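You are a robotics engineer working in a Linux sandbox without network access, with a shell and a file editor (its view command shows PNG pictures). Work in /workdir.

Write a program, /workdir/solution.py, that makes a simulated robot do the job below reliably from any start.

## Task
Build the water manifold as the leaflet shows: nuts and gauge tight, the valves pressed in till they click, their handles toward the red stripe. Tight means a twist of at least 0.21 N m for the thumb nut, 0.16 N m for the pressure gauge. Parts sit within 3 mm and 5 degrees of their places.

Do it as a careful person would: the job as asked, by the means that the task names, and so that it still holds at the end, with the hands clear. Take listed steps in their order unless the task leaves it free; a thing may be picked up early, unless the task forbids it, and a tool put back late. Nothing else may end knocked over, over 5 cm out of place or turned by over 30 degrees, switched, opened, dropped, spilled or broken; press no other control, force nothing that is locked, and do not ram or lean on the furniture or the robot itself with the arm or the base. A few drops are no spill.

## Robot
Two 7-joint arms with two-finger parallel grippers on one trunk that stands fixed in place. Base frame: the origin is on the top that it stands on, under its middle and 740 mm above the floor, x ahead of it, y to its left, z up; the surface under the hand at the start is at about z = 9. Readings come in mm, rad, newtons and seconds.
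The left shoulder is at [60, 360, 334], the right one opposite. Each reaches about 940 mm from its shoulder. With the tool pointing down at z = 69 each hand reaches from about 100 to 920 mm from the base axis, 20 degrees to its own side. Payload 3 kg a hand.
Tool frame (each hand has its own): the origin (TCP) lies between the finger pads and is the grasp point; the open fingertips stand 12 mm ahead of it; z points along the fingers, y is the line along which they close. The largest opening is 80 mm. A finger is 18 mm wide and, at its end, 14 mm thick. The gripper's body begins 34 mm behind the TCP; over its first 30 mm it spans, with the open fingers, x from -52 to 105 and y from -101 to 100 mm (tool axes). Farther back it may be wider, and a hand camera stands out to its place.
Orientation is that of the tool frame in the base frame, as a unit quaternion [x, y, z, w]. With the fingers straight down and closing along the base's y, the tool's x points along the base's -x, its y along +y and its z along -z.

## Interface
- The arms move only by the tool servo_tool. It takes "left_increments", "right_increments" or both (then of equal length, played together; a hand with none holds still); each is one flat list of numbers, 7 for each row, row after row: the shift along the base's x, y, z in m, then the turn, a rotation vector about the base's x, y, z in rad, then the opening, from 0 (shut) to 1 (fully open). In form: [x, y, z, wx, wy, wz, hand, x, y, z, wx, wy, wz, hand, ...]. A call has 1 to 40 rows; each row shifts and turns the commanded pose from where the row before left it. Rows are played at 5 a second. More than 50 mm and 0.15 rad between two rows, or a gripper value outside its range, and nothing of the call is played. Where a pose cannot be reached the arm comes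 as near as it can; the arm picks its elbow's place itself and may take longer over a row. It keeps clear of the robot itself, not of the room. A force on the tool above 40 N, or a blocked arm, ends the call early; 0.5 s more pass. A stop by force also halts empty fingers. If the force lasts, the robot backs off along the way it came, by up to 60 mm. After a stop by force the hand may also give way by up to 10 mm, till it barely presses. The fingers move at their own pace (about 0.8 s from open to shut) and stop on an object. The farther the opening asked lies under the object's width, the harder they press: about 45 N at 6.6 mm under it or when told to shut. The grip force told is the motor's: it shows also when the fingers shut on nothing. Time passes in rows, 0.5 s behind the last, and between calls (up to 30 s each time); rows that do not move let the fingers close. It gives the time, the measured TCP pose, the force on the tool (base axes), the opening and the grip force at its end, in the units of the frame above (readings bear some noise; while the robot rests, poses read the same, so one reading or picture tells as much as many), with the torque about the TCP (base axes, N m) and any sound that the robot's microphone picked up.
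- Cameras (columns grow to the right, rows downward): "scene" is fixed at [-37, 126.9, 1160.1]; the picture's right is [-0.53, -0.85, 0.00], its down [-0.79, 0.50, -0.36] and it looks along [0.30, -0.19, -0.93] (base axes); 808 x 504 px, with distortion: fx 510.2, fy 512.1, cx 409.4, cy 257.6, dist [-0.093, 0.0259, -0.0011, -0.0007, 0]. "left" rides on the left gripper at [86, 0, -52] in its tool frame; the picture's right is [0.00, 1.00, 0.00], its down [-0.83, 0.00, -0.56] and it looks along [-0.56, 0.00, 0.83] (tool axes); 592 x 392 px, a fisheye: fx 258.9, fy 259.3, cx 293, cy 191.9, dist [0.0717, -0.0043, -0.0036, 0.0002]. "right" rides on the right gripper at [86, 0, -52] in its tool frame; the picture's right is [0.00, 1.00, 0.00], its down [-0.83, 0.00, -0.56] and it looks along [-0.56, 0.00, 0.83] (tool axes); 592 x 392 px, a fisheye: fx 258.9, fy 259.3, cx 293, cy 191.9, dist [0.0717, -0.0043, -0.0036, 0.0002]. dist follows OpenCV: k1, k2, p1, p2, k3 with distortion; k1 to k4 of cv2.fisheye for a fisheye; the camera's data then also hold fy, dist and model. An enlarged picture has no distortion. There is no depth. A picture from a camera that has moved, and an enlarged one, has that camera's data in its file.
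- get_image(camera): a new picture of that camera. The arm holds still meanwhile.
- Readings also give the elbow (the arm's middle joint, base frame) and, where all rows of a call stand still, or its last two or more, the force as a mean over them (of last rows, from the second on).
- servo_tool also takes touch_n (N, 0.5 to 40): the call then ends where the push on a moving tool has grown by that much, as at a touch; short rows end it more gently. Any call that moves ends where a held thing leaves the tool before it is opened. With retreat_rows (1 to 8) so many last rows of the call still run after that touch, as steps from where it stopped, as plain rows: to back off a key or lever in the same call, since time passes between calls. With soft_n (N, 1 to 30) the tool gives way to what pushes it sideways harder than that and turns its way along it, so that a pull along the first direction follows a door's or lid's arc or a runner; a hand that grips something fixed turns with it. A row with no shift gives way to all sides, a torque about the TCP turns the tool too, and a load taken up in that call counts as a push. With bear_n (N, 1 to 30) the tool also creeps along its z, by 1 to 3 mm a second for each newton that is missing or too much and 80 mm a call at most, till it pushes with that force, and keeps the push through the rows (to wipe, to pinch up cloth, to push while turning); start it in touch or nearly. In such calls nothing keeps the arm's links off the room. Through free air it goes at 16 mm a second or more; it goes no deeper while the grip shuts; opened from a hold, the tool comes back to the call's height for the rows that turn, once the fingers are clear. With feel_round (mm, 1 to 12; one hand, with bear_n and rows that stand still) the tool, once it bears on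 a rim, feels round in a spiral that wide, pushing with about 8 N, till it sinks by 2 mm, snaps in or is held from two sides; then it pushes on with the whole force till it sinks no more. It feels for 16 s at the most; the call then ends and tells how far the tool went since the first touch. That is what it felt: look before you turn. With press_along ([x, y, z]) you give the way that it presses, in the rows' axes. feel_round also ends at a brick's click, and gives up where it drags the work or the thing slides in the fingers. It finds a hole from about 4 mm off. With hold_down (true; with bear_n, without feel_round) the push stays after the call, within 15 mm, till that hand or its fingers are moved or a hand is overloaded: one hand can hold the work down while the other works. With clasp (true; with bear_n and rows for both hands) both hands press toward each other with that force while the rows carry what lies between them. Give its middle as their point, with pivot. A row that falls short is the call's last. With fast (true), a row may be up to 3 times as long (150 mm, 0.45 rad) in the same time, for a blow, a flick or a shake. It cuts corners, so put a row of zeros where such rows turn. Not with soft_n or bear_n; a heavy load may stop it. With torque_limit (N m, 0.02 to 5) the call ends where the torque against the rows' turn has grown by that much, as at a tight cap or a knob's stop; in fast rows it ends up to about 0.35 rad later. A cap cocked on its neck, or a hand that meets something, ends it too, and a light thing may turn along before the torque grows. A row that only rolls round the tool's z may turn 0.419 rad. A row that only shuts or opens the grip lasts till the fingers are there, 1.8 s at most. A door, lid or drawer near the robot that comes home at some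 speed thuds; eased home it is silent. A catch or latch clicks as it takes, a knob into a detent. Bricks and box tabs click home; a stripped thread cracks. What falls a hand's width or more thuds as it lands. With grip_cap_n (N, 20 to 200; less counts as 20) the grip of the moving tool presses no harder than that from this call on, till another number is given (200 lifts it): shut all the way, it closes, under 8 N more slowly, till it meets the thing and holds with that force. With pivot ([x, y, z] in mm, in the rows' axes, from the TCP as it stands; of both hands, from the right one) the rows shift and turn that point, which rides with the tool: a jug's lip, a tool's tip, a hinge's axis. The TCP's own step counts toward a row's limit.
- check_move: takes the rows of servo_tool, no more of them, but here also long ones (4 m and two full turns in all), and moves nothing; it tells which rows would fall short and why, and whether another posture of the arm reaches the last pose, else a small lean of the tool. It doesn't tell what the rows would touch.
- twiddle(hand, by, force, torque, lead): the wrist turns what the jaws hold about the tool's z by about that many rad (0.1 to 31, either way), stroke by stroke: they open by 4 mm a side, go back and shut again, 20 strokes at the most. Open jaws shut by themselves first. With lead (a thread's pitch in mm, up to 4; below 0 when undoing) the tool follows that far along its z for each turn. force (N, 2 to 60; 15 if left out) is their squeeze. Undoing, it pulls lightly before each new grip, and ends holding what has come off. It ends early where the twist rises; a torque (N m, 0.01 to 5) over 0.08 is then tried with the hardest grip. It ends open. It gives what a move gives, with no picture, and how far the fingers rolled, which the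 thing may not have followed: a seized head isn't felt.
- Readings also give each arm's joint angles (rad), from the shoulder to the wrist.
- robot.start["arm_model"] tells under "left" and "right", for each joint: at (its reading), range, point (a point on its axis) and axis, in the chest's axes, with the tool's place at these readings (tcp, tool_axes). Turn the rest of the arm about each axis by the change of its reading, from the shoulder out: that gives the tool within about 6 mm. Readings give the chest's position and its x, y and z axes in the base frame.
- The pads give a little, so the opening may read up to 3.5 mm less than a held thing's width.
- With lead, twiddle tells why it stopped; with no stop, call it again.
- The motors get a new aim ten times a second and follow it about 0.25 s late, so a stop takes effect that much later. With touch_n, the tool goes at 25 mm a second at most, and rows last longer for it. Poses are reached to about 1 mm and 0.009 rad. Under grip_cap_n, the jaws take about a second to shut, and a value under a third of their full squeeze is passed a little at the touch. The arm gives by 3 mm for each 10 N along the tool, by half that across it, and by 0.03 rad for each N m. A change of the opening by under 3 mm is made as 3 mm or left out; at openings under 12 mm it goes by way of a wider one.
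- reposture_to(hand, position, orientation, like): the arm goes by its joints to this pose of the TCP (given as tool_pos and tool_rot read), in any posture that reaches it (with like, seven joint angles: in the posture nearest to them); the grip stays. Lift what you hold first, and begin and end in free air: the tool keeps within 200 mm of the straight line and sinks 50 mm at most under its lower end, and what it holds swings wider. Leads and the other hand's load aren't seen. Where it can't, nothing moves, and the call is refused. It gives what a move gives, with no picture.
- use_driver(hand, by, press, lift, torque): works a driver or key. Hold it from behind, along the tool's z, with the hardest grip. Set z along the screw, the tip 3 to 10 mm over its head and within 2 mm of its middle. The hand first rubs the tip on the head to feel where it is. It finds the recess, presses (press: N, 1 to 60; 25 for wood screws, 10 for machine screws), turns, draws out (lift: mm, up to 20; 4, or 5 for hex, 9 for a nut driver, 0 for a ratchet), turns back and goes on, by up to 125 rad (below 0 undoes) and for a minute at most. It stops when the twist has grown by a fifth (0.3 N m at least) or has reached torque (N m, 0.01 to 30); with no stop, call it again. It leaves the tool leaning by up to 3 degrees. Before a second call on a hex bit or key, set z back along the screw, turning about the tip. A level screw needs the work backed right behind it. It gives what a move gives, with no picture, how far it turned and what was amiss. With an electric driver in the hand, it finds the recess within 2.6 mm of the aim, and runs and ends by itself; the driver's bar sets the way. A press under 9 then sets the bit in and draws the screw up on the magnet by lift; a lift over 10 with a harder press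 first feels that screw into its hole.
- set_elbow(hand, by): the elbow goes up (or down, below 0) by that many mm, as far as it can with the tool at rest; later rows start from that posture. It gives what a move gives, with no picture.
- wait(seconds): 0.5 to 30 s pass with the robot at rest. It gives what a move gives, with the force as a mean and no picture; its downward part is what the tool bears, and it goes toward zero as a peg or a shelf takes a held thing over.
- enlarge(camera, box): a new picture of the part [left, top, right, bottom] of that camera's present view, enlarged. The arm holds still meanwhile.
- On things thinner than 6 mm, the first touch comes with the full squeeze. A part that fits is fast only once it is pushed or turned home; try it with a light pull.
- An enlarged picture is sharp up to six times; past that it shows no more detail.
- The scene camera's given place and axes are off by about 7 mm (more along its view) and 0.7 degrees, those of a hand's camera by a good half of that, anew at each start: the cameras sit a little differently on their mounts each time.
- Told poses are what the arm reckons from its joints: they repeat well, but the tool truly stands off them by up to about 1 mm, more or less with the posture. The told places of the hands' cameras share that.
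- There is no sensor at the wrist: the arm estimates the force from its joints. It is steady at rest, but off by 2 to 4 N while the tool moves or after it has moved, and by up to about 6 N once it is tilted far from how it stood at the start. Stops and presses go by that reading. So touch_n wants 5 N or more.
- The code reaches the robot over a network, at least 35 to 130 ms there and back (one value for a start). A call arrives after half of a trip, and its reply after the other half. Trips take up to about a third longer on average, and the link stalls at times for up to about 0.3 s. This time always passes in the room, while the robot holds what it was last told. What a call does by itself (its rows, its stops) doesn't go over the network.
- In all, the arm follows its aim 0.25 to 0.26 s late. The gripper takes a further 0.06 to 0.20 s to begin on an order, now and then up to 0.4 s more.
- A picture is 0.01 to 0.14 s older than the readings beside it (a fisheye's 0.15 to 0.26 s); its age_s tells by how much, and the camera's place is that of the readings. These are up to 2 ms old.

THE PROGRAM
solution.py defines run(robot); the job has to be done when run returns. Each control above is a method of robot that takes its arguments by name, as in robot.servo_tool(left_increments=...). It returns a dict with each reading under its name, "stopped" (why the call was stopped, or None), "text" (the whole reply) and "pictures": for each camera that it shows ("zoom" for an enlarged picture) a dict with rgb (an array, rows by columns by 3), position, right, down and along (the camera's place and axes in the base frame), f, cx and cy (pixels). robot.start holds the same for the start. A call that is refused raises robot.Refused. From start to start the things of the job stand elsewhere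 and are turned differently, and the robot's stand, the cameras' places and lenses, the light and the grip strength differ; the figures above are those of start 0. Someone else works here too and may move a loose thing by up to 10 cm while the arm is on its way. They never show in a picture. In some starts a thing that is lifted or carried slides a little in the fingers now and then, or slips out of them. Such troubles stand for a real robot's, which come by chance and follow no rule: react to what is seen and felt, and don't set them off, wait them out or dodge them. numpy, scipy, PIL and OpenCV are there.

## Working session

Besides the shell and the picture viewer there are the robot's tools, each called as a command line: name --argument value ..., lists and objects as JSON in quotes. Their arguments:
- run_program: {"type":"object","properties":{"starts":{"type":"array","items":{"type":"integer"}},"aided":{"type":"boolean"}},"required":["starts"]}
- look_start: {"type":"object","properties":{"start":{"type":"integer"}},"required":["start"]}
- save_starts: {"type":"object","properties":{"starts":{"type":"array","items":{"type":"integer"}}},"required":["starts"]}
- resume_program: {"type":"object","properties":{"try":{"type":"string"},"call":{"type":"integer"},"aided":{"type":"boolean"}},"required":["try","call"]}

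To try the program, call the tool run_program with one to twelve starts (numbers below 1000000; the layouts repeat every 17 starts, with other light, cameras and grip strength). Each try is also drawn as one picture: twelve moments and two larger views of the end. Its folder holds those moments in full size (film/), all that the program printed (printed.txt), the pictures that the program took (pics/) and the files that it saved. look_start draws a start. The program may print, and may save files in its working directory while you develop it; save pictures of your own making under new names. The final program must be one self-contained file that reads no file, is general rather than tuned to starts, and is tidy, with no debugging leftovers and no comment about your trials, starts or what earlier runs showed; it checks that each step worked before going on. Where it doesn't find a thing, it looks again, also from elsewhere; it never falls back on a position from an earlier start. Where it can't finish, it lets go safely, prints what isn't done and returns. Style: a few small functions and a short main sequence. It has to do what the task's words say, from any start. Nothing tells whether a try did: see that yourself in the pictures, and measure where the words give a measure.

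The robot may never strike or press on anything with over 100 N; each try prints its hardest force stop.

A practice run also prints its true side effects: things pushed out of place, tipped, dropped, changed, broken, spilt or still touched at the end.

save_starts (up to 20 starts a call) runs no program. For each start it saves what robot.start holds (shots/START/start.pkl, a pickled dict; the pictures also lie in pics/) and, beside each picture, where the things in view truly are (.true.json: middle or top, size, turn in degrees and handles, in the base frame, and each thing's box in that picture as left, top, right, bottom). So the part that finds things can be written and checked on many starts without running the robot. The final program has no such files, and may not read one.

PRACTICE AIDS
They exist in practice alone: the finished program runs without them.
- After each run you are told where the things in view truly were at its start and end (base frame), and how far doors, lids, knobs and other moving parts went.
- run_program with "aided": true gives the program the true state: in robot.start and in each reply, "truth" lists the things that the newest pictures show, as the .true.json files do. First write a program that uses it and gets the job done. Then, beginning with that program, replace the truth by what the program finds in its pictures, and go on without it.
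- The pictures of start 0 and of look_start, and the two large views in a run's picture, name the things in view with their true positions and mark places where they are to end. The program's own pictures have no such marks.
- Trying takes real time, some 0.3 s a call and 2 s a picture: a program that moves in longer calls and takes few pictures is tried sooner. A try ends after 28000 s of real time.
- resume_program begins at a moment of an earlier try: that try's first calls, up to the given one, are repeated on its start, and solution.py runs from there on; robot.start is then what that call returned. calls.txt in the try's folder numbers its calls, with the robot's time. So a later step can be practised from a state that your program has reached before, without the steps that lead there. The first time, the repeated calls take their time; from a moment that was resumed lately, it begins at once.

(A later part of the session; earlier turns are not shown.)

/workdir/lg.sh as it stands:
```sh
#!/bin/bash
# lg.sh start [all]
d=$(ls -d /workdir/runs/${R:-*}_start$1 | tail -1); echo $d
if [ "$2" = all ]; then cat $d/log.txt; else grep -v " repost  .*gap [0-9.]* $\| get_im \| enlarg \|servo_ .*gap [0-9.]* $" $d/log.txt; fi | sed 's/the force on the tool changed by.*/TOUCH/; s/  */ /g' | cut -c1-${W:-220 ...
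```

run_program --starts '[0,1,3,4,5,9,10,11,12,14,15,16]' --aided true

```text
start 0: the program ran to its end; ended at 2118 s after 940 calls; force stops 0; side effects: none; picture: runs/024_start0/film.png
truly, at the start (base frame, mm): hot water manifold middle [370.0, 257.0, 23.0], turned -6.0 degrees; cold water manifold middle [205.0, 161.0, 23.0], turned -7.0 degrees; clamp strap middle [382.0, 422.0, 9.0], turned -145.0 degrees; clamp strap middle [527.0, 97.0, 9.0], turned 37.0 degrees; hot outlet valve middle [202.0, -362.0, 12.0], turned 67.0 degrees; hot outlet valve middle [191.0, -231.0, 12.0], turned -109.0 degrees; hot outlet valve middle [576.0, -316.0, 12.0], turned 119.0 degrees; cold outlet valve middle [210.0, -490.0, 12.0], turned -107.0 degrees; cold outlet valve middle [522.0, -194.0, 12.0], turned -159.0 degrees; cold outlet valve middle [578.0, -493.0, 12.0], turned -16.0 degrees; thumb nut middle [476.0, -390.0, 30.0], turned -97.0 degrees; thumb nut middle [382.0, -434.0, 30.0], turned -70.0 degrees; pressure gauge middle [542.0, -69.0, 21.0], turned -37.0 degrees; manifold leaflet middle [702.0, -41.0, 133.0], turned -89.0 degrees
truly, at the end (base frame, mm): hot water manifold middle [295.0, -77.0, 49.0], turned -90.0 degrees; cold water manifold middle [385.0, -78.0, 49.0], turned -90.0 degrees; clamp strap middle [339.0, 45.0, 55.0], turned -91.0 degrees; clamp strap middle [340.0, -225.0, 55.0], turned -90.0 degrees; hot outlet valve middle [290.0, -111.0, 91.0], turned -90.0 degrees; hot outlet valve middle [290.0, -54.0, 91.0], turned -90.0 degrees; hot outlet valve middle [290.0, 2.0, 91.0], turned -90.0 degrees; cold outlet valve middle [379.0, -55.0, 91.0], turned -91.0 degrees; cold outlet valve middle [379.0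, 1.0, 90.0], turned -90.0 degrees; cold outlet valve middle [379.0, -111.0, 91.0], turned -90.0 degrees; thumb nut middle [340.0, 45.0, 73.0], turned -76.0 degrees; thumb nut middle [340.0, -225.0, 73.0], turned -22.0 degrees; pressure gauge middle [385.0, -174.0, 85.0], turned -22.0 degrees; manifold leaflet middle [702.0, -41.0, 133.0], turned -89.0 degrees
Trouble: the blue bar has slipped out
Trouble: reposture_to was refused: it found no way there; nothing moved
Trouble: reposture_to was refused: it found no way there; nothing moved
Trouble: the blue valve does not sit in its place
Trouble: the blue valve is stuck
Trouble: the blue valve is stuck
Trouble: the blue valve has slid in the fingers
Trouble: reposture_to was refused: it found no way there; nothing moved
Trouble: reposture_to was refused: it found no way there; nothing moved
Trouble: the red valve does not sit in its place
Trouble: the red valve is stuck
Trouble: the red valve is stuck
The manifold is built.

start 1: the program ran to its end; ended at 757 s after 370 calls; force stops 0; side effects: none; picture: runs/024_start1/film.png
truly, at the start (base frame, mm): hot water manifold middle [360.0, 647.0, 23.0], turned 0.0 degrees; cold water manifold middle [318.0, 548.0, 23.0], turned 14.0 degrees; clamp strap middle [190.0, 751.0, 9.0], turned 112.0 degrees; clamp strap middle [545.0, 765.0, 9.0], turned 158.0 degrees; hot outlet valve middle [516.0, 363.0, 12.0], turned 178.0 degrees; hot outlet valve middle [621.0, -57.0, 12.0], turned 73.0 degrees; hot outlet valve middle [426.0, -238.0, 12.0], turned 82.0 degrees; cold outlet valve middle [103.0, -45.0, 12.0], turned -164.0 degrees; cold outlet valve middle [354.0, 100.0, 34.0], turned -97.0 degrees; cold outlet valve middle [501.0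, 198.0, 12.0], turned 133.0 degrees; thumb nut middle [374.0, 2.0, 30.0], turned -113.0 degrees; thumb nut middle [421.0, -68.0, 30.0], turned -121.0 degrees; pressure gauge middle [555.0, -107.0, 21.0], turned 1.0 degrees; manifold leaflet middle [703.0, 399.0, 133.0], turned -90.0 degrees
truly, at the end (base frame, mm): hot water manifold middle [295.0, 323.0, 49.0], turned -90.0 degrees; cold water manifold middle [385.0, 323.0, 49.0], turned -90.0 degrees; clamp strap middle [341.0, 444.0, 56.0], turned 90.0 degrees; clamp strap middle [340.0, 175.0, 56.0], turned 90.0 degrees; hot outlet valve middle [516.0, 363.0, 12.0], turned 178.0 degrees; hot outlet valve middle [621.0, -57.0, 12.0], turned 73.0 degrees; hot outlet valve middle [426.0, -238.0, 12.0], turned 82.0 degrees; cold outlet valve middle [103.0, -45.0, 12.0], turned -164.0 degrees; cold outlet valve middle [354.0, 100.0, 34.0], turned -97.0 degrees; cold outlet valve middle [501.0, 198.0, 12.0], turned 133.0 degrees; thumb nut middle [374.0, 2.0, 30.0], turned -113.0 degrees; thumb nut middle [219.0, 10.0, 10.0], turned -177.0 degrees; pressure gauge middle [555.0, -107.0, 21.0], turned 1.0 degrees; manifold leaflet middle [703.0, 399.0, 133.0], turned -90.0 degrees
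Trouble: reposture_to was refused: it found no way there; nothing moved
Trouble: reposture_to was refused: it found no way there; nothing moved
Trouble: reposture_to was refused: it found no way there; nothing moved
Trouble: reposture_to was refused: it found no way there; nothing moved
Trouble: reposture_to was refused: it found no way there; nothing moved
Trouble: reposture_to was refused: it found no way there; nothing moved
Trouble: reposture_to was refused: it found no way there; nothing moved
Trouble: reposture_to was refused: it found no way there; nothing moved
Trouble: reposture_to was refused: it found no way there; nothing moved
Trouble: reposture_to was refused: it found no way there; nothing moved
Trouble: reposture_to was refused: it found no way there; nothing moved
Trouble: reposture_to was refused: it found no way there; nothing moved
Not done: nut, nut, gauge, blue valve, blue valve, blue valve, red valve, red valve, red valve

start 3: the program ran to its end; ended at 2064 s after 921 calls; force stops 0; side effects: none; picture: runs/024_start3/film.png
truly, at the start (base frame, mm): hot water manifold middle [417.0, 398.0, 23.0], turned -165.0 degrees; cold water manifold middle [323.0, 279.0, 23.0], turned 177.0 degrees; clamp strap middle [255.0, 550.0, 9.0], turned 170.0 degrees; clamp strap middle [477.0, 553.0, 9.0], turned 118.0 degrees; hot outlet valve middle [491.0, -141.0, 12.0], turned 100.0 degrees; hot outlet valve middle [505.0, -382.0, 12.0], turned -90.0 degrees; hot outlet valve middle [578.0, -222.0, 12.0], turned 135.0 degrees; cold outlet valve middle [219.0, -421.0, 12.0], turned 30.0 degrees; cold outlet valve middle [133.0, -140.0, 12.0], turned -13.0 degrees; cold outlet valve middle [357.0, -145.0, 34.0], turned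 -127.0 degrees; thumb nut middle [412.0, -245.0, 30.0], turned -91.0 degrees; thumb nut middle [425.0, -297.0, 30.0], turned -80.0 degrees; pressure gauge middle [474.0, 3.0, 21.0], turned -158.0 degrees; manifold leaflet middle [656.0, 58.0, 133.0], turned -90.0 degrees
truly, at the end (base frame, mm): hot water manifold middle [244.0, 74.0, 49.0], turned -90.0 degrees; cold water manifold middle [335.0, 73.0, 49.0], turned -90.0 degrees; clamp strap middle [290.0, 195.0, 55.0], turned -90.0 degrees; clamp strap middle [290.0, -76.0, 55.0], turned -90.0 degrees; hot outlet valve middle [238.0, 153.0, 91.0], turned -89.0 degrees; hot outlet valve middle [239.0, 97.0, 91.0], turned -92.0 degrees; hot outlet valve middle [239.0, 41.0, 91.0], turned -90.0 degrees; cold outlet valve middle [330.0, 153.0, 91.0], turned -98.0 degrees; cold outlet valve middle [330.0, 96.0, 91.0], turned -90.0 degrees; cold outlet valve middle [330.0, 40.0, 90.0], turned -89.0 degrees; thumb nut middle [290.0, -75.0, 73.0], turned -120.0 degrees; thumb nut middle [290.0, 195.0, 73.0], turned -60.0 degrees; pressure gauge middle [335.0, -23.0, 85.0], turned -149.0 degrees
Trouble: the blue bar has slipped out
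Trouble: the blue bar lay in a tight spot
Trouble: no way was found
Trouble: no way was found
Trouble: no way was found
Trouble: reposture_to was refused: it found no way there; nothing moved
Trouble: reposture_to was refused: it found no way there; nothing moved
Trouble: reposture_to was refused: it found no way there; nothing moved
Trouble: the nut has been moved
Trouble: reposture_to was refused: it found no way there; nothing moved
Trouble: reposture_to was refused: it found no way there; nothing moved
Trouble: reposture_to was refused: it found no way there; nothing moved
Trouble: the red valve has slipped out
Trouble: the red valve has slipped out
The manifold is built.

start 4: the program ran to its end; ended at 1700 s after 741 calls; force stops 0; side effects: none; picture: runs/024_start4/film.png
truly, at the start (base frame, mm): hot water manifold middle [451.0, 374.0, 23.0], turned -2.0 degrees; cold water manifold middle [336.0, 260.0, 23.0], turned 0.0 degrees; clamp strap middle [306.0, 496.0, 9.0], turned 101.0 degrees; clamp strap middle [616.0, 435.0, 9.0], turned 87.0 degrees; hot outlet valve middle [526.0, -131.0, 12.0], turned 173.0 degrees; hot outlet valve middle [524.0, -479.0, 12.0], turned -176.0 degrees; hot outlet valve middle [568.0, -258.0, 12.0], turned -172.0 degrees; cold outlet valve middle [223.0, -422.0, 12.0], turned 176.0 degrees; cold outlet valve middle [589.0, -358.0, 12.0], turned -57.0 degrees; cold outlet valve middle [513.0, 57.0, 12.0], turned -95.0 degrees; thumb nut middle [435.0, -294.0, 30.0], turned -128.0 degrees; thumb nut middle [448.0, -376.0, 30.0], turned -99.0 degrees; pressure gauge middle [389.0, -500.0, 21.0], turned -175.0 degrees; manifold leaflet middle [697.0, 18.0, 133.0], turned -88.0 degrees
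truly, at the end (base frame, mm): hot water manifold middle [295.0, 22.0, 49.0], turned -90.0 degrees; cold water manifold middle [385.0, 22.0, 49.0], turned -90.0 degrees; clamp strap middle [340.0, 145.0, 55.0], turned -90.0 degrees; clamp strap middle [339.0, -125.0, 55.0], turned -90.0 degrees; hot outlet valve middle [289.0, 102.0, 91.0], turned -90.0 degrees; hot outlet valve middle [289.0, 45.0, 91.0], turned -91.0 degrees; hot outlet valve middle [289.0, -11.0, 91.0], turned -90.0 degrees; cold outlet valve middle [380.0, 102.0, 90.0], turned -90.0 degrees; cold outlet valve middle [380.0, -11.0, 90.0], turned -89.0 degrees; cold outlet valve middle [380.0, 45.0, 90.0], turned -90.0 degrees; thumb nut middle [340.0, -125.0, 73.0], turned -164.0 degrees; thumb nut middle [340.0, 145.0, 73.0], turned -49.0 degrees; pressure gauge middle [385.0, -74.0, 85.0], turned -100.0 degrees
Trouble: reposture_to was refused: it found no way there; nothing moved
Trouble: reposture_to was refused: it found no way there; nothing moved
Trouble: reposture_to was refused: it found no way there; nothing moved
Trouble: reposture_to was refused: it found no way there; nothing moved
Trouble: reposture_to was refused: it found no way there; nothing moved
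Trouble: reposture_to was refused: it found no way there; nothing moved
Trouble: the strap was not where the fingers went
The manifold is built.

start 5: the program ran to its end; ended at 1917 s after 860 calls; force stops 0; side effects: none; picture: runs/024_start5/film.png
truly, at the start (base frame, mm): hot water manifold middle [539.0, 334.0, 23.0], turned -13.0 degrees; cold water manifold middle [287.0, 56.0, 23.0], turned 0.0 degrees; clamp strap middle [300.0, 197.0, 9.0], turned -50.0 degrees; clamp strap middle [518.0, -36.0, 9.0], turned -128.0 degrees; hot outlet valve middle [519.0, -680.0, 12.0], turned -9.0 degrees; hot outlet valve middle [487.0, -312.0, 12.0], turned 41.0 degrees; hot outlet valve middle [551.0, -393.0, 12.0], turned -105.0 degrees; cold outlet valve middle [305.0, -717.0, 12.0], turned 156.0 degrees; cold outlet valve middle [202.0, -428.0, 12.0], turned 42.0 degrees; cold outlet valve middle [207.0, -247.0, 12.0], turned -107.0 degrees; thumb nut middle [462.0, -456.0, 30.0], turned -74.0 degrees; thumb nut middle [468.0, -550.0, 30.0], turned -63.0 degrees; pressure gauge middle [521.0, -166.0, 21.0], turned 131.0 degrees; manifold leaflet middle [698.0, -263.0, 133.0], turned -92.0 degrees
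truly, at the end (base frame, mm): hot water manifold middle [294.0, -177.0, 49.0], turned -90.0 degrees; cold water manifold middle [385.0, -177.0, 49.0], turned -90.0 degrees; clamp strap middle [341.0, -55.0, 55.0], turned 90.0 degrees; clamp strap middle [339.0, -326.0, 55.0], turned 90.0 degrees; hot outlet valve middle [289.0, -98.0, 91.0], turned -90.0 degrees; hot outlet valve middle [289.0, -154.0, 91.0], turned -95.0 degrees; hot outlet valve middle [289.0, -210.0, 91.0], turned -90.0 degrees; cold outlet valve middle [379.0, -98.0, 90.0], turned -90.0 degrees; cold outlet valve middle [379.0, -210.0, 91.0], turned -93.0 degrees; cold outlet valve middle [379.0, -155.0, 91.0], turned -90.0 degrees; thumb nut middle [340.0, -325.0, 73.0], turned -55.0 degrees; thumb nut middle [340.0, -55.0, 73.0], turned -11.0 degrees; pressure gauge middle [385.0, -273.0, 85.0], turned 116.0 degrees; manifold leaflet middle [698.0, -263.0, 133.0], turned -92.0 degrees
Trouble: the blue bar has been moved
Trouble: reposture_to was refused: it found no way there; nothing moved
Trouble: reposture_to was refused: it found no way there; nothing moved
Trouble: the blue valve lay in a tight spot
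Trouble: the blue valve has slipped out
Trouble: reposture_to was refused: it found no way there; nothing moved
Trouble: reposture_to was refused: it found no way there; nothing moved
The manifold is built.

start 9: the program ran to its end; ended at 597 s after 224 calls; force stops 0; side effects: mf hot is still touched; picture: runs/024_start9/film.png
truly, at the start (base frame, mm): hot water manifold middle [245.0, 680.0, 23.0], turned -6.0 degrees; cold water manifold middle [366.0, 575.0, 23.0], turned -3.0 degrees; clamp strap middle [513.0, 759.0, 9.0], turned -23.0 degrees; clamp strap middle [488.0, 343.0, 9.0], turned -168.0 degrees; hot outlet valve middle [583.0, -71.0, 12.0], turned -4.0 degrees; hot outlet valve middle [517.0, 173.0, 12.0], turned 166.0 degrees; hot outlet valve middle [163.0, -107.0, 12.0], turned 98.0 degrees; cold outlet valve middle [114.0, 39.0, 12.0], turned -84.0 degrees; cold outlet valve middle [527.0, -198.0, 12.0], turned -63.0 degrees; cold outlet valve middle [185.0, -9.0, 12.0], turned 71.0 degrees; thumb nut middle [469.0, 9.0, 30.0], turned -91.0 degrees; thumb nut middle [382.0, -93.0, 30.0], turned -110.0 degrees; pressure gauge middle [229.0, 92.0, 21.0], turned 45.0 degrees; manifold leaflet middle [689.0, 304.0, 133.0], turned -88.0 degrees
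truly, at the end (base frame, mm): hot water manifold middle [479.0, 79.0, 234.0], turned -26.0 degrees; cold water manifold middle [386.0, 323.0, 49.0], turned -90.0 degrees; clamp strap middle [513.0, 759.0, 9.0], turned -23.0 degrees; clamp strap middle [488.0, 343.0, 9.0], turned -168.0 degrees; hot outlet valve middle [583.0, -71.0, 12.0], turned -4.0 degrees; hot outlet valve middle [163.0, -107.0, 12.0], turned 98.0 degrees; cold outlet valve middle [114.0, 39.0, 12.0], turned -84.0 degrees; cold outlet valve middle [527.0, -198.0, 12.0], turned -63.0 degrees; cold outlet valve middle [185.0, -9.0, 12.0], turned 71.0 degrees; thumb nut middle [469.0, 9.0, 30.0], turned -91.0 degrees; thumb nut middle [382.0, -93.0, 30.0], turned -110.0 degrees; pressure gauge middle [229.0, 92.0, 21.0], turned 45.0 degrees; manifold leaflet middle [689.0, 304.0, 133.0], turned -88.0 degrees
Trouble: the red bar has been moved
Trouble: reposture_to was refused: it found no way there; nothing moved
Trouble: the left arm has no free way
Trouble: reposture_to was refused: it found no way there; nothing moved
Trouble: reposture_to was refused: it found no way there; nothing moved
Trouble: reposture_to was refused: it found no way there; nothing moved
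Trouble: reposture_to was refused: it found no way there; nothing moved
Trouble: reposture_to was refused: it found no way there; nothing moved
Not done: red bar, strap, strap, nut, nut, gauge, blue valve, blue valve, blue valve, red valve, red valve, red valve

start 10: the program ran to its end; ended at 2237 s after 975 calls; force stops 0; side effects: none; picture: runs/024_start10/film.png
truly, at the start (base frame, mm): hot water manifold middle [439.0, 570.0, 23.0], turned 2.0 degrees; cold water manifold middle [377.0, 449.0, 23.0], turned -14.0 degrees; clamp strap middle [478.0, 692.0, 9.0], turned 112.0 degrees; clamp strap middle [132.0, 692.0, 9.0], turned 84.0 degrees; hot outlet valve middle [163.0, 37.0, 12.0], turned -37.0 degrees; hot outlet valve middle [158.0, -88.0, 12.0], turned 49.0 degrees; hot outlet valve middle [208.0, -274.0, 12.0], turned -72.0 degrees; cold outlet valve middle [512.0, 37.0, 12.0], turned 49.0 degrees; cold outlet valve middle [651.0, -123.0, 12.0], turned -66.0 degrees; cold outlet valve middle [251.0, -91.0, 12.0], turned 61.0 degrees; thumb nut middle [462.0, -149.0, 30.0], turned -89.0 degrees; thumb nut middle [413.0, -196.0, 30.0], turned -84.0 degrees; pressure gauge middle [525.0, -263.0, 21.0], turned 18.0 degrees; manifold leaflet middle [682.0, 236.0, 133.0], turned -94.0 degrees
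truly, at the end (base frame, mm): hot water manifold middle [295.0, 223.0, 49.0], turned -90.0 degrees; cold water manifold middle [385.0, 224.0, 49.0], turned -90.0 degrees; clamp strap middle [341.0, 345.0, 55.0], turned 90.0 degrees; clamp strap middle [340.0, 75.0, 55.0], turned -90.0 degrees; hot outlet valve middle [163.0, 37.0, 12.0], turned -37.0 degrees; hot outlet valve middle [158.0, -88.0, 12.0], turned 49.0 degrees; hot outlet valve middle [208.0, -274.0, 12.0], turned -72.0 degrees; cold outlet valve middle [380.0, 303.0, 94.0], turned -74.0 degrees; cold outlet valve middle [513.0, 89.0, 18.0], turned -43.0 degrees; cold outlet valve middle [514.0, 213.0, 34.0], turned -134.0 degrees; thumb nut middle [340.0, 345.0, 73.0], turned -73.0 degrees; thumb nut middle [340.0, 75.0, 73.0], turned -57.0 degrees; pressure gauge middle [385.0, 128.0, 85.0], turned 36.0 degrees
Trouble: the blue bar has slipped out
Trouble: reposture_to was refused: it found no way there; nothing moved
Trouble: reposture_to was refused: it found no way there; nothing moved
Trouble: reposture_to was refused: it found no way there; nothing moved
Trouble: reposture_to was refused: it found no way there; nothing moved
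Trouble: reposture_to was refused: it found no way there; nothing moved
Trouble: reposture_to was refused: it found no way there; nothing moved
Trouble: reposture_to was refused: it found no way there; nothing moved
Trouble: the strap has been moved
Trouble: the blue valve does not sit in its place
Trouble: the right arm stopped on its way: None
Trouble: the blue valve has slipped out
Trouble: the right arm stopped on its way: None
Trouble: the blue valve has slid in the fingers
Trouble: the right arm stopped on its way: None
Trouble: the right arm stopped on its way: None
Trouble: the right arm stopped on its way: None
Not done: blue valve, blue valve, blue valve, red valve, red valve, red valve

start 11: the program ran to its end; ended at 620 s after 300 calls; force stops 0; side effects: none; picture: runs/024_start11/film.png
truly, at the start (base frame, mm): hot water manifold middle [203.0, 579.0, 23.0], turned 12.0 degrees; cold water manifold middle [530.0, 563.0, 23.0], turned -90.0 degrees; clamp strap middle [175.0, 693.0, 9.0], turned -100.0 degrees; clamp strap middle [388.0, 867.0, 9.0], turned 2.0 degrees; hot outlet valve middle [286.0, -195.0, 12.0], turned 13.0 degrees; hot outlet valve middle [412.0, 91.0, 28.0], turned -90.0 degrees; hot outlet valve middle [169.0, 71.0, 12.0], turned 73.0 degrees; cold outlet valve middle [402.0, -210.0, 12.0], turned -24.0 degrees; cold outlet valve middle [489.0, -165.0, 12.0], turned 155.0 degrees; cold outlet valve middle [277.0, 97.0, 12.0], turned 7.0 degrees; thumb nut middle [466.0, 11.0, 30.0], turned -72.0 degrees; thumb nut middle [486.0, -64.0, 30.0], turned -72.0 degrees; pressure gauge middle [572.0, -105.0, 21.0], turned -157.0 degrees; manifold leaflet middle [671.0, 323.0, 133.0], turned -91.0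 degrees
truly, at the end (base frame, mm): hot water manifold middle [203.0, 579.0, 23.0], turned 12.0 degrees; cold water manifold middle [385.0, 323.0, 49.0], turned -90.0 degrees; clamp strap middle [175.0, 693.0, 9.0], turned -100.0 degrees; clamp strap middle [388.0, 867.0, 9.0], turned 2.0 degrees; hot outlet valve middle [286.0, -195.0, 12.0], turned 13.0 degrees; hot outlet valve middle [412.0, 91.0, 28.0], turned -90.0 degrees; hot outlet valve middle [169.0, 71.0, 12.0], turned 73.0 degrees; cold outlet valve middle [402.0, -210.0, 12.0], turned -24.0 degrees; cold outlet valve middle [489.0, -165.0, 12.0], turned 155.0 degrees; cold outlet valve middle [277.0, 97.0, 12.0], turned 7.0 degrees; thumb nut middle [466.0, 11.0, 30.0], turned -72.0 degrees; thumb nut middle [486.0, -64.0, 30.0], turned -72.0 degrees; pressure gauge middle [572.0, -105.0, 21.0], turned -157.0 degrees; manifold leaflet middle [676.0, 322.0, 133.0], turned -92.0 degrees
Trouble: the blue bar does not go in
Trouble: the blue bar does not go in
Trouble: the blue bar does not go in
Trouble: the blue bar does not go in
Trouble: the blue bar has slipped out
Trouble: the blue bar was not where the fingers went
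Trouble: the blue bar was not where the fingers went
Trouble: the blue bar does not sit in its place
Not done: blue bar, red bar, strap, strap, nut, nut, gauge, blue valve, blue valve, blue valve, red valve, red valve, red valve

start 12: the program ran to its end; ended at 807 s after 401 calls; force stops 0; side effects: none; picture: runs/024_start12/film.png
truly, at the start (base frame, mm): hot water manifold middle [491.0, 660.0, 23.0], turned 6.0 degrees; cold water manifold middle [269.0, 542.0, 23.0], turned 16.0 degrees; clamp strap middle [284.0, 852.0, 9.0], turned 111.0 degrees; clamp strap middle [497.0, 772.0, 9.0], turned -68.0 degrees; hot outlet valve middle [554.0, 186.0, 12.0], turned 171.0 degrees; hot outlet valve middle [598.0, -114.0, 12.0], turned 156.0 degrees; hot outlet valve middle [573.0, -12.0, 12.0], turned -143.0 degrees; cold outlet valve middle [102.0, 79.0, 12.0], turned -168.0 degrees; cold outlet valve middle [345.0, 95.0, 34.0], turned 43.0 degrees; thumb nut middle [473.0, 10.0, 30.0], turned -56.0 degrees; thumb nut middle [463.0, -95.0, 30.0], turned -99.0 degrees; pressure gauge middle [260.0, 37.0, 21.0], turned 57.0 degrees; manifold leaflet middle [694.0, 287.0, 133.0], turned -89.0 degrees
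truly, at the end (base frame, mm): hot water manifold middle [295.0, 323.0, 49.0], turned -90.0 degrees; cold water manifold middle [385.0, 323.0, 49.0], turned -90.0 degrees; clamp strap middle [341.0, 445.0, 56.0], turned 90.0 degrees; clamp strap middle [340.0, 175.0, 56.0], turned -90.0 degrees; hot outlet valve middle [554.0, 186.0, 12.0], turned 171.0 degrees; hot outlet valve middle [598.0, -114.0, 12.0], turned 156.0 degrees; hot outlet valve middle [573.0, -12.0, 12.0], turned -143.0 degrees; cold outlet valve middle [102.0, 79.0, 12.0], turned -168.0 degrees; cold outlet valve middle [345.0, 95.0, 34.0], turned 43.0 degrees; cold outlet valve middle [204.0, -184.0, 12.0], turned 165.0 degrees; thumb nut middle [473.0, 10.0, 30.0], turned -56.0 degrees; thumb nut middle [219.0, -50.0, 10.0], turned -100.0 degrees; pressure gauge middle [260.0, 37.0, 21.0], turned 57.0 degrees; manifold leaflet middle [694.0, 287.0, 133.0], turned -89.0 degrees
Trouble: the left arm has no free way
Trouble: the left arm has no free way
Trouble: the red bar has slipped out
Trouble: the strap does not go in
Trouble: reposture_to was refused: it found no way there; nothing moved
Trouble: reposture_to was refused: it found no way there; nothing moved
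Trouble: reposture_to was refused: it found no way there; nothing moved
Trouble: reposture_to was refused: it found no way there; nothing moved
Trouble: reposture_to was refused: it found no way there; nothing moved
Trouble: reposture_to was refused: it found no way there; nothing moved
Trouble: reposture_to was refused: it found no way there; nothing moved
Trouble: reposture_to was refused: it found no way there; nothing moved
Not done: nut, nut, gauge, blue valve, blue valve, blue valve, red valve, red valve, red valve

start 14: the program ran to its end; ended at 1766 s after 773 calls; force stops 0; side effects: none; picture: runs/024_start14/film.png
truly, at the start (base frame, mm): hot water manifold middle [518.0, 50.0, 23.0], turned -84.0 degrees; cold water manifold middle [231.0, 171.0, 23.0], turned 3.0 degrees; clamp strap middle [515.0, 279.0, 9.0], turned 89.0 degrees; clamp strap middle [327.0, 380.0, 9.0], turned -139.0 degrees; hot outlet valve middle [418.0, -585.0, 12.0], turned -35.0 degrees; hot outlet valve middle [220.0, -521.0, 12.0], turned 41.0 degrees; hot outlet valve middle [546.0, -201.0, 12.0], turned 95.0 degrees; cold outlet valve middle [656.0, -515.0, 12.0], turned 39.0 degrees; cold outlet valve middle [597.0, -350.0, 12.0], turned -98.0 degrees; cold outlet valve middle [468.0, -216.0, 12.0], turned 108.0 degrees; thumb nut middle [403.0, -369.0, 30.0], turned -73.0 degrees; thumb nut middle [470.0, -418.0, 30.0], turned -75.0 degrees; pressure gauge middle [256.0, -362.0, 21.0], turned -81.0 degrees; manifold leaflet middle [701.0, -68.0, 133.0], turned -86.0 degrees
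truly, at the end (base frame, mm): hot water manifold middle [295.0, -78.0, 49.0], turned -90.0 degrees; cold water manifold middle [386.0, -78.0, 49.0], turned -90.0 degrees; clamp strap middle [340.0, -226.0, 55.0], turned -90.0 degrees; clamp strap middle [340.0, 44.0, 55.0], turned -90.0 degrees; hot outlet valve middle [289.0, 1.0, 91.0], turned -90.0 degrees; hot outlet valve middle [290.0, -111.0, 91.0], turned -90.0 degrees; hot outlet valve middle [289.0, -55.0, 91.0], turned -90.0 degrees; cold outlet valve middle [380.0, -111.0, 90.0], turned -90.0 degrees; cold outlet valve middle [380.0, -55.0, 90.0], turned -90.0 degrees; cold outlet valve middle [380.0, 1.0, 90.0], turned -90.0 degrees; thumb nut middle [340.0, -225.0, 73.0], turned -78.0 degrees; thumb nut middle [340.0, 45.0, 73.0], turned -66.0 degrees; pressure gauge middle [386.0, -174.0, 85.0], turned -56.0 degrees; manifold leaflet middle [701.0, -68.0, 133.0], turned -86.0 degrees
Trouble: reposture_to was refused: it found no way there; nothing moved
Trouble: reposture_to was refused: it found no way there; nothing moved
Trouble: reposture_to was refused: it found no way there; nothing moved
Trouble: reposture_to was refused: it found no way there; nothing moved
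The manifold is built.

start 15: the program ran to its end; ended at 1856 s after 813 calls; force stops 0; side effects: none; picture: runs/024_start15/film.png
truly, at the start (base frame, mm): hot water manifold middle [307.0, 276.0, 23.0], turned 9.0 degrees; cold water manifold middle [341.0, 161.0, 23.0], turned -1.0 degrees; clamp strap middle [390.0, 413.0, 9.0], turned -134.0 degrees; clamp strap middle [633.0, 314.0, 9.0], turned 15.0 degrees; hot outlet valve middle [508.0, -149.0, 12.0], turned -63.0 degrees; hot outlet valve middle [442.0, -291.0, 34.0], turned 111.0 degrees; hot outlet valve middle [472.0, -635.0, 12.0], turned 50.0 degrees; cold outlet valve middle [583.0, -383.0, 12.0], turned 40.0 degrees; cold outlet valve middle [167.0, -574.0, 12.0], turned 147.0 degrees; cold outlet valve middle [351.0, -595.0, 12.0], turned -30.0 degrees; thumb nut middle [455.0, -437.0, 30.0], turned -100.0 degrees; thumb nut middle [373.0, -491.0, 30.0], turned -82.0 degrees; pressure gauge middle [340.0, -296.0, 21.0], turned -54.0 degrees; manifold leaflet middle [687.0, -71.0, 133.0], turned -94.0 degrees
truly, at the end (base frame, mm): hot water manifold middle [295.0, -77.0, 49.0], turned -90.0 degrees; cold water manifold middle [386.0, -78.0, 49.0], turned -90.0 degrees; clamp strap middle [341.0, 45.0, 55.0], turned 90.0 degrees; clamp strap middle [340.0, -226.0, 55.0], turned -90.0 degrees; hot outlet valve middle [290.0, -54.0, 91.0], turned -90.0 degrees; hot outlet valve middle [290.0, -109.0, 91.0], turned -90.0 degrees; hot outlet valve middle [290.0, 2.0, 91.0], turned -90.0 degrees; cold outlet valve middle [380.0, -55.0, 90.0], turned -90.0 degrees; cold outlet valve middle [380.0, -111.0, 90.0], turned -90.0 degrees; cold outlet valve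 middle [380.0, 1.0, 90.0], turned -90.0 degrees; thumb nut middle [340.0, -225.0, 73.0], turned -78.0 degrees; thumb nut middle [340.0, 45.0, 73.0], turned -14.0 degrees; pressure gauge middle [386.0, -174.0, 85.0], turned -57.0 degrees
Trouble: the strap has been moved
Trouble: reposture_to was refused: it found no way there; nothing moved
Trouble: reposture_to was refused: it found no way there; nothing moved
Trouble: the red valve has slipped out
Trouble: the red valve has slid in the fingers
Trouble: the red valve has slipped out
The manifold is built.

start 16: the program ran to its end; ended at 246 s after 142 calls; force stops 0; side effects: none; picture: runs/024_start16/film.png
truly, at the start (base frame, mm): hot water manifold middle [446.0, 551.0, 23.0], turned 5.0 degrees; cold water manifold middle [323.0, 462.0, 23.0], turned -177.0 degrees; clamp strap middle [351.0, 761.0, 9.0], turned -3.0 degrees; clamp strap middle [633.0, 669.0, 9.0], turned -134.0 degrees; hot outlet valve middle [163.0, 72.0, 12.0], turned -54.0 degrees; hot outlet valve middle [159.0, -41.0, 12.0], turned -87.0 degrees; cold outlet valve middle [253.0, -279.0, 12.0], turned -133.0 degrees; cold outlet valve middle [485.0, 32.0, 12.0], turned 23.0 degrees; cold outlet valve middle [359.0, -319.0, 12.0], turned 167.0 degrees; thumb nut middle [407.0, -70.0, 30.0], turned -78.0 degrees; thumb nut middle [398.0, -169.0, 30.0], turned -96.0 degrees; pressure gauge middle [528.0, 165.0, 21.0], turned 67.0 degrees; manifold leaflet middle [662.0, 190.0, 133.0], turned -96.0 degrees
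truly, at the end (base frame, mm): hot water manifold middle [446.0, 551.0, 23.0], turned 5.0 degrees; cold water manifold middle [294.0, 630.0, 23.0], turned -180.0 degrees; clamp strap middle [351.0, 761.0, 9.0], turned -3.0 degrees; clamp strap middle [633.0, 669.0, 9.0], turned -134.0 degrees; hot outlet valve middle [148.0, -167.0, 12.0], turned 18.0 degrees; hot outlet valve middle [163.0, 72.0, 12.0], turned -54.0 degrees; hot outlet valve middle [159.0, -41.0, 12.0], turned -87.0 degrees; cold outlet valve middle [253.0, -279.0, 12.0], turned -133.0 degrees; cold outlet valve middle [485.0, 32.0, 12.0], turned 23.0 degrees; cold outlet valve middle [359.0, -319.0, 12.0], turned 167.0 degrees; thumb nut middle [407.0, -70.0, 30.0], turned -78.0 degrees; thumb nut middle [398.0, -169.0, 30.0], turned -96.0 degrees; pressure gauge middle [528.0, 165.0, 21.0], turned 67.0 degrees; manifold leaflet middle [662.0, 190.0, 133.0], turned -96.0 degrees
Trouble: reposture_to was refused: it found no way there; nothing moved
Trouble: reposture_to was refused: it found no way there; nothing moved
Trouble: reposture_to was refused: it found no way there; nothing moved
Trouble: reposture_to was refused: it found no way there; nothing moved
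Trouble: reposture_to was refused: it found no way there; nothing moved
Trouble: reposture_to was refused: it found no way there; nothing moved
Trouble: reposture_to was refused: it found no way there; nothing moved
Trouble: reposture_to was refused: it found no way there; nothing moved
Not done: blue bar, red bar, strap, strap, nut, nut, gauge, blue valve, blue valve, blue valve, red valve, red valve, red valve
```

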